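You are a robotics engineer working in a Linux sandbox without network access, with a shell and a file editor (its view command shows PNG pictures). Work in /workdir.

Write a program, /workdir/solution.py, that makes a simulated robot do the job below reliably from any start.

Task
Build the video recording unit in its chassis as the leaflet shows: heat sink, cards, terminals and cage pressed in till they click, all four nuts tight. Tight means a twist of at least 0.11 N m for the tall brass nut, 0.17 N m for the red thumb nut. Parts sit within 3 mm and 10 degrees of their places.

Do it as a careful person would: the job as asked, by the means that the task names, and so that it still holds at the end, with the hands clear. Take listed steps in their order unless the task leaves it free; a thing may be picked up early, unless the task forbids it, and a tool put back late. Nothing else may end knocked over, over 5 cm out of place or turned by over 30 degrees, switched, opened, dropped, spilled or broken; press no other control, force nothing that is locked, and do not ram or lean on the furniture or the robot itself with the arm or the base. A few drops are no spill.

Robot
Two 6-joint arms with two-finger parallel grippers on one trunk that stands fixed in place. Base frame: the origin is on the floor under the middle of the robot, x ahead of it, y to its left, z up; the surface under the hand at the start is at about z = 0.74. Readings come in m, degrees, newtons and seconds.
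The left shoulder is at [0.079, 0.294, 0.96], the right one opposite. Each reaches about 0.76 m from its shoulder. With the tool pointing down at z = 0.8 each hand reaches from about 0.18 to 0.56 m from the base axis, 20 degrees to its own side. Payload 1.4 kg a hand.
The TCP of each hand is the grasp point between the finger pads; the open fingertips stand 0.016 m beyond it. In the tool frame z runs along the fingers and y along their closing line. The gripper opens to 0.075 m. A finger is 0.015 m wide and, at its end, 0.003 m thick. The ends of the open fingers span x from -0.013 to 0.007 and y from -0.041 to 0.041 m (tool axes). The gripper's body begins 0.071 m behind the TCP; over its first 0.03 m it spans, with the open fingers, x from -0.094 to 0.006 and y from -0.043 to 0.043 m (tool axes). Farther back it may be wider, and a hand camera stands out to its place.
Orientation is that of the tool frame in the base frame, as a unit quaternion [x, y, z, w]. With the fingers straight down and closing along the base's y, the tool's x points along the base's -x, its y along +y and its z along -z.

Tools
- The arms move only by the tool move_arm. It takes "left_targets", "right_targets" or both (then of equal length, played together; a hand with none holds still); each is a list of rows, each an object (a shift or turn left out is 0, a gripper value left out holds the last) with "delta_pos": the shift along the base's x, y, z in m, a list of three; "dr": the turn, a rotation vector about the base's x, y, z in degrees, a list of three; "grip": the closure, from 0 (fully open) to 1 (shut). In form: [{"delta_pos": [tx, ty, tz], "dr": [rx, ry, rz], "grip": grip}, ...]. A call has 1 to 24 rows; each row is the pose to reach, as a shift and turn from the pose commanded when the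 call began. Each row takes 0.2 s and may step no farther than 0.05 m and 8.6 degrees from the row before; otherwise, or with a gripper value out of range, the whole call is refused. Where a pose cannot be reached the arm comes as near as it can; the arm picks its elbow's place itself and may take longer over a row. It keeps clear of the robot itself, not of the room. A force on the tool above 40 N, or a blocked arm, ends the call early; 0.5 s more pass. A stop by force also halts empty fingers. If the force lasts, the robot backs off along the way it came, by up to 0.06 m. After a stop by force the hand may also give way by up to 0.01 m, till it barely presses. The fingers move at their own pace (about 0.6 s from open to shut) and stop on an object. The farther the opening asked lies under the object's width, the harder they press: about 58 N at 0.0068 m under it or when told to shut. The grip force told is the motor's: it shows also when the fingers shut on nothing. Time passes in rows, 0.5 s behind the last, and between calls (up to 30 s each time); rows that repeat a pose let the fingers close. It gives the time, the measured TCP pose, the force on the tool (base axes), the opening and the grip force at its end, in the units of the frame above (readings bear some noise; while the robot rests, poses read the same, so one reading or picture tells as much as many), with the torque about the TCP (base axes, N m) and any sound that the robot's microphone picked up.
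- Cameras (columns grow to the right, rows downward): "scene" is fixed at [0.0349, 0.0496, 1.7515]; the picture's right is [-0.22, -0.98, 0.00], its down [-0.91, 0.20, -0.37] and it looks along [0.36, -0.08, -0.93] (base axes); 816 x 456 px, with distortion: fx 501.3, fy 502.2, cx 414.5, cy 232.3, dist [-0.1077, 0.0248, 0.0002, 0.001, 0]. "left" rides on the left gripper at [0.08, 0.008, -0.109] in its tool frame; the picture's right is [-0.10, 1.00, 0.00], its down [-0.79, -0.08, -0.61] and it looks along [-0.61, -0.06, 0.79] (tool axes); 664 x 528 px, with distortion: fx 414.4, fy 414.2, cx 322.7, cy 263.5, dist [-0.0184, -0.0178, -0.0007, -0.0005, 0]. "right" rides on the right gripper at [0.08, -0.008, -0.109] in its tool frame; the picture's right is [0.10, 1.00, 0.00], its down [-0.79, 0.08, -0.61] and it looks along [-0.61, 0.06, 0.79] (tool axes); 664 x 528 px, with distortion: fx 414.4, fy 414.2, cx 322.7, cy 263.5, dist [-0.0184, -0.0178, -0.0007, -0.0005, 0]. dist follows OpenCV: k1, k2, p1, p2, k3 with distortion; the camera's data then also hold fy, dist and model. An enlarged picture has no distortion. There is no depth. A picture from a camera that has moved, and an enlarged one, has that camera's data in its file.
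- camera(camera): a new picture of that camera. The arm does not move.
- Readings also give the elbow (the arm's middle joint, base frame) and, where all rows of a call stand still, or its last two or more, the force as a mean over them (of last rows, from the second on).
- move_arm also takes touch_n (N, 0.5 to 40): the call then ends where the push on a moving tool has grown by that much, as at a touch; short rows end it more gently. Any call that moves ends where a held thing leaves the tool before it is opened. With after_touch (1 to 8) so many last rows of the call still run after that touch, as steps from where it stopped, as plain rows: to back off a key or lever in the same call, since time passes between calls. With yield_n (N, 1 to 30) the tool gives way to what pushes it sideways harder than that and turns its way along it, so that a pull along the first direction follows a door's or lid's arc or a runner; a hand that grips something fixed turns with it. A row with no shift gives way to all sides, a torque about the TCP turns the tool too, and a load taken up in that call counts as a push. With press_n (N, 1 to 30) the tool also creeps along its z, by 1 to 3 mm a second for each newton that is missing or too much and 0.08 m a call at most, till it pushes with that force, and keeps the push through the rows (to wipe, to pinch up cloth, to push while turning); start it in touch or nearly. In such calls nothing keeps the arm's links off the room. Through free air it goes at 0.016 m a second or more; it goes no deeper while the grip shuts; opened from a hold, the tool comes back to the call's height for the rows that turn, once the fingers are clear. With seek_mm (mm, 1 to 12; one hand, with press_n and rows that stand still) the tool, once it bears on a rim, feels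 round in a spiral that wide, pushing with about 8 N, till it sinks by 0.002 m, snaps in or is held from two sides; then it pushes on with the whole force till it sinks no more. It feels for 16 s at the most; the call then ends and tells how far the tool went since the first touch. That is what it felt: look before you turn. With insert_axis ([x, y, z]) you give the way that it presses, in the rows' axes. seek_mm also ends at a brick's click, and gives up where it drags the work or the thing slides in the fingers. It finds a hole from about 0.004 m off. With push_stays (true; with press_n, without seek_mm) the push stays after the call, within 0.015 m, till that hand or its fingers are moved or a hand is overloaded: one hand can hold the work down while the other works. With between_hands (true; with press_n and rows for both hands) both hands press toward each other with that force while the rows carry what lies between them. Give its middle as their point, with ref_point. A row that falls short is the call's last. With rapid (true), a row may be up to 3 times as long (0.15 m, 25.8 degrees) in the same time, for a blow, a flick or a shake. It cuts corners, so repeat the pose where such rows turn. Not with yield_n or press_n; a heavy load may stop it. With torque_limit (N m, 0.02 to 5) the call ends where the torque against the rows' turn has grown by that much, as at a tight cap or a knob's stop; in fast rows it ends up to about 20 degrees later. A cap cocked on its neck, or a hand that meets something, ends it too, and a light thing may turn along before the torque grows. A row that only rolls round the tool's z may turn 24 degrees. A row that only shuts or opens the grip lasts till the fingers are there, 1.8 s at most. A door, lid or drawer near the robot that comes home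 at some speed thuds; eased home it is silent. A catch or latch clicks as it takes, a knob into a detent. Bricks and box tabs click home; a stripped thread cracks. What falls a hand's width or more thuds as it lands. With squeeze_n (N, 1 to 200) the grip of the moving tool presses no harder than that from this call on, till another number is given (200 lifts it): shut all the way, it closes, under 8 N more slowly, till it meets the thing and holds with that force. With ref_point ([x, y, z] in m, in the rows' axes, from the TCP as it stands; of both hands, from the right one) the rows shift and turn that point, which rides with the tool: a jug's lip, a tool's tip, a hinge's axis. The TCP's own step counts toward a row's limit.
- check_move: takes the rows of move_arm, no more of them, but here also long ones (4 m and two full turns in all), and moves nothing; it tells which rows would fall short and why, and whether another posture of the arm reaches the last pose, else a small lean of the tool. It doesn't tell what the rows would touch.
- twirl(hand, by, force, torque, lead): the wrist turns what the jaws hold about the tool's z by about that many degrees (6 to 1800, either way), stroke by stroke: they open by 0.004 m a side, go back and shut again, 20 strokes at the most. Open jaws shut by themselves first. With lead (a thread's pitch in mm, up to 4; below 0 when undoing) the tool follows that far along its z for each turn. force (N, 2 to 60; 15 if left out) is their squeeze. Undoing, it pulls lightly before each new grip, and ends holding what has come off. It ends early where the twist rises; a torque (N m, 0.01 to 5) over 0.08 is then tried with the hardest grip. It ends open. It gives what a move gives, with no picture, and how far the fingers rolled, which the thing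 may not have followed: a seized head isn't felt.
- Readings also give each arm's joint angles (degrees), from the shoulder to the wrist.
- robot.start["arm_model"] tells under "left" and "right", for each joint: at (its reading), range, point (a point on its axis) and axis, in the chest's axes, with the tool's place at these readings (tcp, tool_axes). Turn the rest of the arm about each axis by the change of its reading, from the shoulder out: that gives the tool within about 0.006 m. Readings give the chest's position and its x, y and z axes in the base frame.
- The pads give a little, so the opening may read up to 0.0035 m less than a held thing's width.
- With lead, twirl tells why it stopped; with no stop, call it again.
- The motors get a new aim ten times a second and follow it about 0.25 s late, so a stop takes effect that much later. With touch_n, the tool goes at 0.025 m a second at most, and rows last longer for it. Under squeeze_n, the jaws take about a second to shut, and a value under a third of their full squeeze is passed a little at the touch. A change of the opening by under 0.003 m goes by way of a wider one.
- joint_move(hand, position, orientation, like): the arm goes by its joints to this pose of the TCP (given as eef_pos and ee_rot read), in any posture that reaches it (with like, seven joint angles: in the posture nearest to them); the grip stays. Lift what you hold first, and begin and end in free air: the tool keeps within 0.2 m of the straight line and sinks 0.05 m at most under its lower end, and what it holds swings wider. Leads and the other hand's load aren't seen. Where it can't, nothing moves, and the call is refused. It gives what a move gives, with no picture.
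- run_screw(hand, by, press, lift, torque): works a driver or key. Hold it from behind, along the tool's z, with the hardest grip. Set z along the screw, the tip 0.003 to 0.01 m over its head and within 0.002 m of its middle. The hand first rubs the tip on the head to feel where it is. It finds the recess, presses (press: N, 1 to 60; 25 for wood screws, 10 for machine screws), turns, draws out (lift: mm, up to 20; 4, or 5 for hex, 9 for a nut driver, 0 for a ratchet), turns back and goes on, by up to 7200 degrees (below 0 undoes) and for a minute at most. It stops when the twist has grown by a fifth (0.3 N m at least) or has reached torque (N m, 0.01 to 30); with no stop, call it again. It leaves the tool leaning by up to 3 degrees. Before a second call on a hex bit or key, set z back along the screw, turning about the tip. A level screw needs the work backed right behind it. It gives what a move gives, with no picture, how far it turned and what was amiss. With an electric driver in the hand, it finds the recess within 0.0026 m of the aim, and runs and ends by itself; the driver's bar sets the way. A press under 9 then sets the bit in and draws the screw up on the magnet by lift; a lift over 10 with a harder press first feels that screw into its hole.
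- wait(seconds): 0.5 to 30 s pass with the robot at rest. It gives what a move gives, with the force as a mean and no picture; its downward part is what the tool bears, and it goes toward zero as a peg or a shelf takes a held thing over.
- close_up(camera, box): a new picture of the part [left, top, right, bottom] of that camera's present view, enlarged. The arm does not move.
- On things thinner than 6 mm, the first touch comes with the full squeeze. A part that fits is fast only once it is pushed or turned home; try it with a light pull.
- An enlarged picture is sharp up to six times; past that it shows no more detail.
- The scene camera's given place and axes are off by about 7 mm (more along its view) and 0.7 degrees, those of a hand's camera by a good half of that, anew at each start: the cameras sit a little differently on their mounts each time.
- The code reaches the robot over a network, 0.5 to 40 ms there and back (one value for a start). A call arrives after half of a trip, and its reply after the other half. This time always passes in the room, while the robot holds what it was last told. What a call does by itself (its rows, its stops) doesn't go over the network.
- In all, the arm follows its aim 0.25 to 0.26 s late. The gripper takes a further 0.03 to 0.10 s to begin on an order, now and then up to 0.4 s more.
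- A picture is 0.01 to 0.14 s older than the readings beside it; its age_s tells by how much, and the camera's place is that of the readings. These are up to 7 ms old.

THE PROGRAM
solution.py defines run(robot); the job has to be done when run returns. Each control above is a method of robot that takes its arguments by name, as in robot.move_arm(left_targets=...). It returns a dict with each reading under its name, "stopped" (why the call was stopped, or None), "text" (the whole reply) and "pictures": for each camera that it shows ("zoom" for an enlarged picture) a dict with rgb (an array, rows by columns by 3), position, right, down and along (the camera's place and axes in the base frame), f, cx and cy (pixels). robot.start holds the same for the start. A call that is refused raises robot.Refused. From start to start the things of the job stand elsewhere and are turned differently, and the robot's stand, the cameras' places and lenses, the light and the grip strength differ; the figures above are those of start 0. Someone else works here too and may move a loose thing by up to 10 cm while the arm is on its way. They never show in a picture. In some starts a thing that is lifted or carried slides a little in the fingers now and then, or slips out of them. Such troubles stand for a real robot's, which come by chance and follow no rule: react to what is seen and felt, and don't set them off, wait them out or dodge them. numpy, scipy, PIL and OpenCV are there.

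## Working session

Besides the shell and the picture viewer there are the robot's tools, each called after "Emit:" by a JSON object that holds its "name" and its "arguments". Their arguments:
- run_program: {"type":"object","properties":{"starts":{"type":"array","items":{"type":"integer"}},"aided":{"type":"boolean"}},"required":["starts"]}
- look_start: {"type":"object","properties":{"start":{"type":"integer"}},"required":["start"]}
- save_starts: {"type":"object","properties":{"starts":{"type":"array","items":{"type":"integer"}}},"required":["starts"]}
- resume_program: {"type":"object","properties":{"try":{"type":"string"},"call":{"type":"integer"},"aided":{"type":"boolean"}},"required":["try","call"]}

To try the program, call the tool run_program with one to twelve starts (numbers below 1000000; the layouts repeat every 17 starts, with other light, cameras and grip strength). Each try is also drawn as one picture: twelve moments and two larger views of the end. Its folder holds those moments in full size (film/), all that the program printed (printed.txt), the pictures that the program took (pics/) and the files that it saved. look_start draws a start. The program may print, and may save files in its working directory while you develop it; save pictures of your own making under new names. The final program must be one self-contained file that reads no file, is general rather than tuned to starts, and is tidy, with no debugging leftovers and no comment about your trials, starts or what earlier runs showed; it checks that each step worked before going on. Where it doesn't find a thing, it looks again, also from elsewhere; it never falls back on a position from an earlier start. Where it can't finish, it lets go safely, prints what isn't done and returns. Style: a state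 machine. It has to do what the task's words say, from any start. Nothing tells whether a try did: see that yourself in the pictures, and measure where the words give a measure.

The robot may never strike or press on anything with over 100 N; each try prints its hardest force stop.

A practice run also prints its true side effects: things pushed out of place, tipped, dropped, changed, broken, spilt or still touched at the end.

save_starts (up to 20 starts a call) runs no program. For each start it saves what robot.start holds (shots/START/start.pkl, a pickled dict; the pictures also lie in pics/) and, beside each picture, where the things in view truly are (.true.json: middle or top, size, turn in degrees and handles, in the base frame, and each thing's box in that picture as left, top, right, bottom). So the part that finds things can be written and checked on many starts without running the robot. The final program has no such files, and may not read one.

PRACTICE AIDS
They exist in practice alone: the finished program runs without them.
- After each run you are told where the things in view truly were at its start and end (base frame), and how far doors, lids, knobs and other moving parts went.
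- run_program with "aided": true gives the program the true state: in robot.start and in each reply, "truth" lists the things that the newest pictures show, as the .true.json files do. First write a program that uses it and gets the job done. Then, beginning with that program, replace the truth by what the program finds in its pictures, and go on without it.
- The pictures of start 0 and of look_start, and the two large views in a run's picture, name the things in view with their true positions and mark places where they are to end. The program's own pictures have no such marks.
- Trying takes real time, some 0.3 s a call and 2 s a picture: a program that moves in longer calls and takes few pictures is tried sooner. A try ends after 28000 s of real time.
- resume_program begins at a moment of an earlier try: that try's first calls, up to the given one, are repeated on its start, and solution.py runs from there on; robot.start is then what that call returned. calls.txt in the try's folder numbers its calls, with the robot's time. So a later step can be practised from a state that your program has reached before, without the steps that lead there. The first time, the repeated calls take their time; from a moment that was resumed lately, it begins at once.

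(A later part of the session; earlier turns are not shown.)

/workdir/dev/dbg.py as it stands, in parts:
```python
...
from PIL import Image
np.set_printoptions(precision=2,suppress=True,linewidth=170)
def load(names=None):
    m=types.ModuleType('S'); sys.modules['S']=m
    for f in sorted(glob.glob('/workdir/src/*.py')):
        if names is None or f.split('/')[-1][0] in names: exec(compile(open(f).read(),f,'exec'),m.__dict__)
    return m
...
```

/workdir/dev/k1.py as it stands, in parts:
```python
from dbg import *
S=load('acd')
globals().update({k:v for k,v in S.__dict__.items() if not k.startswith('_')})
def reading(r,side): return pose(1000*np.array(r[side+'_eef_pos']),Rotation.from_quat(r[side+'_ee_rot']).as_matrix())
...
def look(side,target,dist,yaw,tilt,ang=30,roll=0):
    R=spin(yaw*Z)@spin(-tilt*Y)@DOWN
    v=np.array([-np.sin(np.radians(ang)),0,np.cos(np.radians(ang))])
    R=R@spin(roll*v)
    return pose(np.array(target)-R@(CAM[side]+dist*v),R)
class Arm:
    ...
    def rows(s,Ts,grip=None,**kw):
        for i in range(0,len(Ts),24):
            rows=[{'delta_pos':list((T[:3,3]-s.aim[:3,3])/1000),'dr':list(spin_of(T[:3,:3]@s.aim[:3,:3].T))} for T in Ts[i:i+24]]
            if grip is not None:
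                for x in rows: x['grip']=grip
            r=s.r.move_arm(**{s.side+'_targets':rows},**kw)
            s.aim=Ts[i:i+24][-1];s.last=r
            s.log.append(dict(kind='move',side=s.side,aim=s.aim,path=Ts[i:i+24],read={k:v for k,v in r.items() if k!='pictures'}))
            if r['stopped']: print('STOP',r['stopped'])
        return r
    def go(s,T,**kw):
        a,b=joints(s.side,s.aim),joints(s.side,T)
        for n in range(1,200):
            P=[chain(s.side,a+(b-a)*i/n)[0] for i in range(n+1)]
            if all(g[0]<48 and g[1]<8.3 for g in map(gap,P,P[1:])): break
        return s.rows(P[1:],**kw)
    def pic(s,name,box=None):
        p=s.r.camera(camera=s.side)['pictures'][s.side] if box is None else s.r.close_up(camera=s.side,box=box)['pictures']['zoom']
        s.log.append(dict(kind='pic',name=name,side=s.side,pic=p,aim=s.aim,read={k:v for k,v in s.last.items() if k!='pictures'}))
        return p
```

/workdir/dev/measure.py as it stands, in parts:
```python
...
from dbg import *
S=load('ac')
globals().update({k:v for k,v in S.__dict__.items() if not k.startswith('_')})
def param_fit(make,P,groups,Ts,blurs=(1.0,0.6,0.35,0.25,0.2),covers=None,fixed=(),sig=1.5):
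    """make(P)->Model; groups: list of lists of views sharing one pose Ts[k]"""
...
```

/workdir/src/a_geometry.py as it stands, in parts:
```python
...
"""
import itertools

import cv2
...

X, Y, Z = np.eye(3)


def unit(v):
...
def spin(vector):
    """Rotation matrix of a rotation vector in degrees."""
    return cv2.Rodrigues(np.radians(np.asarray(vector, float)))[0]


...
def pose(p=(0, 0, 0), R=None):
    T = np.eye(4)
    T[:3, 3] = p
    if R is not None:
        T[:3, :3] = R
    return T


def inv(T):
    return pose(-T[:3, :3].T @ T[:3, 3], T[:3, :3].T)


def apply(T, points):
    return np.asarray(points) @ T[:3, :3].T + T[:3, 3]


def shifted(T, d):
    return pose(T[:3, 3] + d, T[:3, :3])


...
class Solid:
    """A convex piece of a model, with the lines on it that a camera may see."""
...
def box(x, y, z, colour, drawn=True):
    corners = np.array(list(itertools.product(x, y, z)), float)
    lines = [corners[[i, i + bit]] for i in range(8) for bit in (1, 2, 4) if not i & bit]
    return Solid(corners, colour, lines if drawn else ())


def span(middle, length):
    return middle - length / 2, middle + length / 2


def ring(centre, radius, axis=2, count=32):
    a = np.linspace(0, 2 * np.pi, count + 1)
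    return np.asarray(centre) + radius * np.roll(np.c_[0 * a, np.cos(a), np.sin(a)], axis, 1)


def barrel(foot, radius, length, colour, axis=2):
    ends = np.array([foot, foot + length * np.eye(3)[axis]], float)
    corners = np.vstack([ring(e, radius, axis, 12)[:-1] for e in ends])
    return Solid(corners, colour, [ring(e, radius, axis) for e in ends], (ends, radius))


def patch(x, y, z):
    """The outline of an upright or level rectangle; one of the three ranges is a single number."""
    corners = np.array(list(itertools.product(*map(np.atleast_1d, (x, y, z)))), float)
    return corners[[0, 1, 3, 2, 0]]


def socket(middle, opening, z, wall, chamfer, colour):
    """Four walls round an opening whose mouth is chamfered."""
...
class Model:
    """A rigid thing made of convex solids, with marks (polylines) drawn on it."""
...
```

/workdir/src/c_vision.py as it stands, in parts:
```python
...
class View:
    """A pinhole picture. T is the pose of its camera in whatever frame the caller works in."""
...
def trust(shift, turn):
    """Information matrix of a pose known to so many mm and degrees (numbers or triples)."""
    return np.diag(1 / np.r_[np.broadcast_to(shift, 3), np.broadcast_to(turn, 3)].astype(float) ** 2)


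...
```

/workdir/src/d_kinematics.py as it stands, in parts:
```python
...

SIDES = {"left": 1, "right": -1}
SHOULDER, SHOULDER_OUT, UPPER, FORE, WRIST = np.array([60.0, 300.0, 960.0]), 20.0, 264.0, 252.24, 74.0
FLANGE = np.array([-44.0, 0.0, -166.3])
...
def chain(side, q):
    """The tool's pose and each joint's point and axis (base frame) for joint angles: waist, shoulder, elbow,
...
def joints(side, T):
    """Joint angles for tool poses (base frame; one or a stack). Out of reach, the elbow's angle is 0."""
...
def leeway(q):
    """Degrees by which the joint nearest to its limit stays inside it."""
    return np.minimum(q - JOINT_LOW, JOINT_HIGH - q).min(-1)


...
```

View /workdir/tmp/a.png

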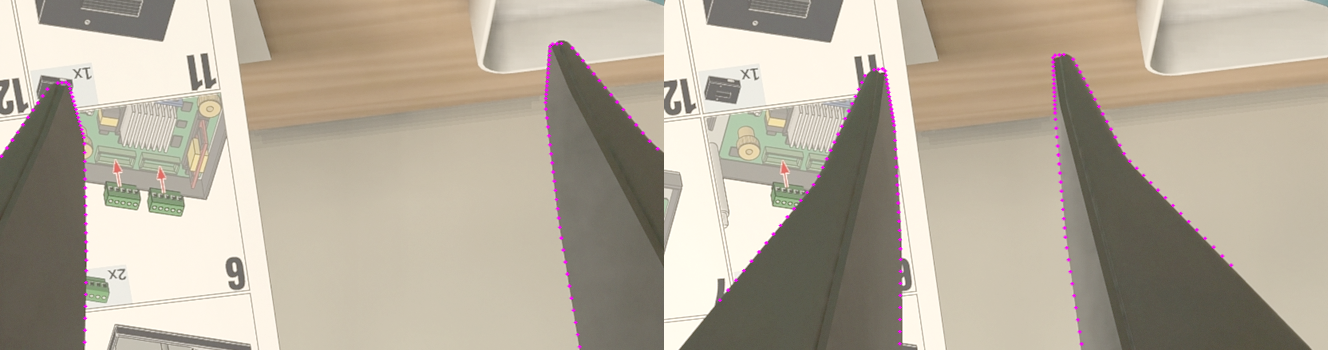

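```bash
cd /workdir; cat > src/b_models.py <<'E'

# ------------------------------------------------------------------------------------------------------ models

TABLE_Z, TABLE_FRONT = -10.0, -295.0
MAT = ((-255.0, 90.0), (-325.0, 292.0))
FLOOR_Z, BOARD_Z, PCB = 5.0, 9.0, 1.6
BOARD_AT = np.array([10.0, 35.0, BOARD_Z])
STUDS = ((30.0, -5.0), (-24.0, 75.0))
STUD_TOP = 20.2
POSTS = ((53.0, -24.5), (-53.0, -24.5))
SHOULDER_Z, POST_TOP = 82.0, 93.0
LID_HEIGHT, LID_WALL = 67.0, 2.0


def at(x, y, z):
    return np.array([x, y, z], float)


def block(middle, size, z, colour, drawn=True):
    return box(span(middle[0], size[0]), span(middle[1], size[1]), z, colour, drawn)


def fence(middle, size, wall, z, colour):
    """Four plain walls of the given outer size."""
    (x, y), (a, b) = middle, size
    return [solid for s in (-0.5, 0.5) for solid in (block((x + s * (a - wall), y), (wall, b), z, colour),
                                                     block((x, y + s * (b - wall)), (a - 2 * wall, wall), z, colour))]


def chassis_solids():
    floor = (FLOOR_Z, BOARD_Z)
    solids = [block((0, 0), (125, 185), (0, FLOOR_Z), "grey")]
    solids += fence((0, 0), (130, 190), 2.5, (0, 24.5), "black") + fence((0, 0), (146, 206), 7.7, (0, 6), "wood")
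    for x, y in STUDS:
        solids += [barrel(at(x, y, FLOOR_Z), 3.8, 4, "brass"), barrel(at(x, y, BOARD_Z), 1.9, 10, "brass")]
    for x, y in POSTS:
        solids += [barrel(at(x, y, FLOOR_Z), 4.35, SHOULDER_Z - FLOOR_Z, "steel"),
                   barrel(at(x, y, SHOULDER_Z), 2.45, POST_TOP - SHOULDER_Z, "steel")]
    for x, y in ((50, 79), (48, 41), (6, 35), (-30, -9), (-30, 29)):
        solids.append(barrel(at(x, y, FLOOR_Z), 3.8, floor[1] - floor[0], "black"))
    for s in (-1, 1):
        solids += [block((0, -60 + 29.1 * s), (60, 2.6), (FLOOR_Z, 15), "black"),
                   block((56.15 * s, -60), (2.6, 40), (FLOOR_Z, 15), "black")]
    solids += socket((-48, 40), (11.8, 41.7), (FLOOR_Z, 19.5), 2.1, 1.7, "black")
    return solids + socket((-58, 40), (4.4, 41.7), (FLOOR_Z, 19.2), 2.1, 1.7, "black")


HOLDERS = {
    "power card": ((-170, 260), (43.6, 3.6), 10), "terminal a": ((-170, 201), (7.6, 24), 6),
    "terminal b": ((-170, 137), (7.6, 24), 6), "coin cell": ((-170, 78), (21.6, 4.8), 10),
    "fan": ((-131, 16), (11.6, 41.6), 10), "filter": ((-195, 16), (4.6, 41.6), 14),
    "memory card": ((-75, 166), (3.6, 55.6), 10), "disk a": ((-160, -158), (101.6, 16.6), 8),
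    "disk b": ((-160, -223), (101.6, 16.6), 8)}


def mat_solids():
    solids = [box(*MAT, (TABLE_Z, 0), "mat")] + [block((32, y), (72, 6), (0, 8), "wood") for y in (198, 258)]
    for middle, opening, height in HOLDERS.values():
        solids += socket(middle, opening, (0, height), 5, 1.5, "wood")
    return solids


def board_model():
    def slot(middle, outer, top, colour):
        return socket(middle, np.subtract(outer, 5.2), (PCB, top), 2.6, 1.5, colour)

    solids = [block((0, 0), (94, 108), (0, PCB), "pcb"), block((-4, 4), (24, 24), (PCB, 2.5), "steel"),
              block((-3, -24), (7.5, 12), (PCB, 14.7), "yellow")]
    solids += [block((x, -24), (5.25, 12), (PCB, 14.7), "black") for x in (-9.375, 3.375)]
    solids += slot((-38, -8), (8.4, 60.4), 8.7, "white") + slot((10, 42), (48.4, 8.4), 8.6, "black")
    solids += slot((-16, -40), (26, 9), 8.7, "black") + slot((-4, 4), (38.2, 38.2), 4.6, "black")
    solids += slot((36, 22), (11.3, 27.4), 7.4, "green") + slot((36, -10), (11.3, 27.4), 7.4, "green")
    chips = ((41, 46, 6, 6), (39, -42, 8, 10), (22, 12, 6, 10), (22, -6, 6, 8), (16, -22, 6, 8), (16, 29.5, 10, 7),
             (0, 29.5, 6, 7), (-16, 29.5, 8, 7), (-28, -0.5, 4, 19), (-38, -46, 10, 6))
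    solids += [block(c[:2], c[2:], (PCB, 2.05), "black") for c in chips]
    return Model(solids, [ring(at(x, y, BOARD_Z + PCB) - BOARD_AT, r) for x, y in STUDS for r in (2.6, 5.1)])


def terminal_model():
    places = 4.6 * np.arange(-2, 3)
    return Model([block((0, 0), (10, 24), (6.3, 18.5), "green"), block((0, 0), (5.4, 21.6), (0, 6.3), "green")],
                 [ring(at(0, y, 18.6), 1.5, 2, 16) for y in places]
                 + [patch(-5.05, span(y, 2.8), (8.3, 12.5)) for y in places], 0.6)


def cage_model():
    solids = [block((0, 0), (108, 54), (0, 2.3), "teal"), block((0, 0), (44, 3.8), (2.3, 40), "teal")]
    return Model(solids + [s for y in (-16, 16) for s in socket((0, y), (102.2, 16.6), (2.3, 22), 2.8, 1.5, "teal")])


def lid_model():
    under = LID_HEIGHT - LID_WALL
    solids = fence((0, 0), (137, 197), LID_WALL, (0, under), "black")
    solids += [block((0, 0), (137, 197), (under, LID_HEIGHT), "black")]
    solids += [block((5.8 * k, 0), (2.8, 90), (LID_HEIGHT, 83), "steel") for k in range(-2, 3)]
    return Model(solids, [ring(at(x, y, LID_HEIGHT), 3) for x, y in POSTS], 2.0)


CHASSIS = Model(chassis_solids(), step=2.0)
FIXTURES = Model(mat_solids(), step=2.0)
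KIT = Model(CHASSIS.solids + FIXTURES.solids, step=2.0)
SURROUNDINGS = Model([box((-55, 300), (312, 700), (TABLE_Z, 55), "tray"), box((-270, 90), (-700, -352), (TABLE_Z, 45), "tray"),
                      box((95, 400), (-700, -300), (TABLE_Z, 40), "cloth"),
                      Solid([(x, y, z) for x, z in ((100, TABLE_Z), (175, 260), (260, TABLE_Z)) for y in (-200, 200)], "paper")])
MODELS = {
    "board": board_model(),
    "brass nut": Model([barrel(at(0, 0, 0), 5.6, 12.8, "brass"), barrel(at(0, 0, 12.8), 8, 9.2, "brass")],
                       [ring(at(0, 0, z), 2.5) for z in (0, 22)], 0.6),
    "coin cell": Model([barrel(at(0, -1.6, 10), 10, 3.2, "steel", 1)], step=0.7),
    "heat sink": Model([block((0, 0), (32, 32), (0, 4.2), "steel")]
                       + [block((0, 30 * (k / 7 - 0.5)), (32, 2), (4.2, 18.5), "steel") for k in range(8)], step=1.0),
    "power card": Model([block((0, 0), (42, 2), (0, 32), "red"), block((0, 0), (16, 10), (10.5, 28.5), "yellow")]
                        + [block((x, 0), (6, 4.7), (10.5, 28.5), "black") for x in (-15, 15)], step=0.7),
    "memory card": Model([block((0, 0), (2, 54), (0, 28), "blue")]
                         + [block((0, 12.7 * (k - 1.5)), (4.4, 10), (10, 25), "black") for k in range(4)], step=1.0),
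    "terminal": terminal_model(),
    "fan": Model([block((0, 0), (10, 40), (0, 40), "black")],
                 [ring(at(x, 0, 20), r, 0) for x in (-5, 5) for r in (8.5, 19)], 1.0),
    "filter": Model([block((0, 0), (3, 40), (0, 56), "blue")], [patch(x, span(0, 34.5), (3, 42)) for x in (-1.5, 1.5)], 1.0),
    "cage": cage_model(),
    "disk": Model([block((0, 0), (100, 15), (0, 70), "black")]),
    "lid": lid_model(),
    "red nut": Model([barrel(at(0, 0, 0), 8, 4, "red"), barrel(at(0, 0, 4), 12, 10, "red")],
                     [ring(at(0, 0, z), 2.9) for z in (0, 14)], 0.6)}

# The finger's sections from its tip back: z, the x of its slanted edge and its thickness.
FINGER = ((16, -5.2, 2.8), (0.5, -18.7, 5.4), (-11, -31.5, 7.4), (-34, -60, 17), (-47, -94, 23.5), (-68, -94, 23.5))
FINGER_FRONT, WIDEST = 6.0, 75.0


def finger_solids(width):
    return [Solid([(x, sign * (width / 2 + y), z) for z, back, thick in pair for x in (FINGER_FRONT, back) for y in (0, thick)],
                  "hand") for sign in (-1, 1) for pair in zip(FINGER, FINGER[1:])]


def body_solids(side):
    eye = 8 * SIDES[side]
    cube = at(86, eye, -116) + np.array(list(itertools.product((-11.5, 11.5), repeat=3))) @ spin(37.6 * Y)
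    return [box((-94, 6), (-43, 43), (-86, -56), "hand"), box((-94, -70), (-20, 20), (-112, -86), "hand"),
            barrel(at(-44, 0, -205), 30, 120, "hand"), box((-15, 80), span(eye, 11), (-122, -110), "hand"),
            Solid(cube, "hand")]


@functools.lru_cache(64)
def hand_cover(width):
    """What the hand hides from its own camera."""
    return Model(finger_solids(width) + [box((-94, 6), (-43 - width / 4, 43 + width / 4), (-86, -54), "hand")], halo=1.0)


def finger_outlines(width):
    """The lines that bound both fingers in the picture of their own camera."""
    lines = ([(-5.13, 0, 16), (-18.66, 0, 0.5), (-38.18, 1.96, -17), (-60.14, 0.16, -34)],
             [(6, 2.81, 15.36), (6, 7.41, -11.11), (6, 16.43, -33)], [(6, 2, 16), (6, 0, 16), (-5.13, 0, 16)])
    marks = [(np.array(line) + width / 2 * Y) * (1, sign, 1) for line in lines for sign in (-1, 1)]
    return Model([box((-1, 1), (-1, 1), (40, 41), "hand", False)], marks, 0.8)
E
python - <<'E'
import re
p='/workdir/src/a_geometry.py';s=open(p).read()
s=s.replace("import itertools\n","import functools\nimport itertools\n")
s=s.replace("X, Y, Z = np.eye(3)\n",'X, Y, Z = np.eye(3)\nSIDES = {"left": 1, "right": -1}\n')
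open(p,'w').write(s)
p='/workdir/src/d_kinematics.py';s=open(p).read()
s=s.replace('SIDES = {"left": 1, "right": -1}\n','');open(p,'w').write(s)
for p in ('/workdir/dev/k1.py','/workdir/dev/measure.py'):
    s=open(p).read().replace("load('acd')","load('abcd')").replace("load('ac')","load('abcd')");open(p,'w').write(s)
p='/workdir/dev/dbg.py';s=open(p).read().replace("np.set_printoptions","np.empty(30_000_000,'u1')\nnp.set_printoptions");open(p,'w').write(s)
E
cat > tmp/t4.py <<'E'
import sys; sys.path.insert(0,'/workdir/dev')
from measure import *
from k1 import reading
F7=pickle.load(open('tmp/fit7.pkl','rb'))
G=[];Ts=[];C=[];M={'left':[],'right':[]}
for n in (0,8):
    L=[l for l in pickle.load(open(f'runs/007_start{n}/log.pkl','rb')) if l['kind']=='pic']
    for l,(s,c,T) in zip(L,F7[n]):
        v=View(l['pic']);M[l['side']].append(inv(reading(l['read'],l['side']))@v.told)
        if s<.55 or c<200 or l['name']=='back': continue
        h=hand_cover(75);h.halo=5
        cov=[(h,reading(l['read'],l['side']))]
        f=fit(KIT,[v],T,trust(3,1),blurs=(2.5,1.5,1,.6),covers=cov,about=T[:3,3])
        if f.score>.5: G.append([v]);Ts.append(f.T);C.append(cov)
print(len(G))
for s in M: print(np.mean(M[s],0).round(4).tolist(),np.std(M[s],0)[:3,3])
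P=dict(mx0=-255,mx1=90,my0=-325,my1=292,rx=32,r1=198,r2=258,rl=72,rw=6,rh=8,w=5,ch=1.5,cl=1.6)
for k,(m,o,h) in enumerate(HOLDERS.values()): P.update({f'x{k}':m[0],f'y{k}':m[1],f'h{k}':h})
P.update(ta=7.6,tb=24)
def make(P):
    s=[box((P['mx0'],P['mx1']),(P['my0'],P['my1']),(-10,0),'mat')]+[block((P['rx'],P[y]),(P['rl'],P['rw']),(0,P['rh']),'wood') for y in ('r1','r2')]
    for k,(m,o,h) in enumerate(HOLDERS.values()):
        s+=socket((P[f'x{k}'],P[f'y{k}']),(P['ta'],P['tb']) if k in (1,2) else np.add(o,P['cl']-1.6),(0,P[f'h{k}']),P['w'],P['ch'],'wood')
    return Model(CHASSIS.solids+s,step=3)
import measure
k=np.random.default_rng(0).permutation(len(G))[:40]
P,T2=param_fit(make,P,[G[i] for i in k],[Ts[i] for i in k],blurs=(2,1.5,1,.7,.5,.4),covers=[C[i] for i in k],sig=3)
pickle.dump(P,open('tmp/kitP.pkl','wb'))
E
time OMP_NUM_THREADS=1 python tmp/t4.py
```

```text
45
[[-0.0976, -0.7872, -0.6089, 79.8402], [0.9952, -0.0773, -0.0595, 7.6571], [-0.0003, -0.6118, 0.791, -109.6181], [0.0, 0.0, 0.0, 1.0]] [0.28 0.29 0.24]
[[0.0974, -0.787, -0.6092, 80.3178], [0.9952, 0.0769, 0.0598, -8.0934], [-0.0003, -0.6121, 0.7908, -108.7279], [0.0, 0.0, 0.0, 1.0]] [0.29 0.23 0.16]
mx0=-254.24, mx1=92.89, my0=-325.83, my1=291.50, rx=31.82, r1=199.67, r2=259.66, rl=69.58, rw=5.97, rh=7.59, w=4.58, ch=0.24, cl=1.78, x0=-170.18, y0=262.61, h0=9.97, x1=-170.03, y1=202.51, h1=5.09, x2=-169.99, y2=137.66, h2=5.03, x3=-169.89, y3=77.85, h3=10.09, x4=-132.04, y4=17.77, h4=6.32, x5=-194.78, y5=17.88, h5=13.94, x6=-74.95, y6=167.75, h6=9.91, x7=-159.70, y7=-156.66, h7=9.32, x8=-159.73, y8=-221.81, h8=9.55, ta=8.58, tb=24.51
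real	5m0.542s
user	2m18.209s
sys	2m22.995s
```

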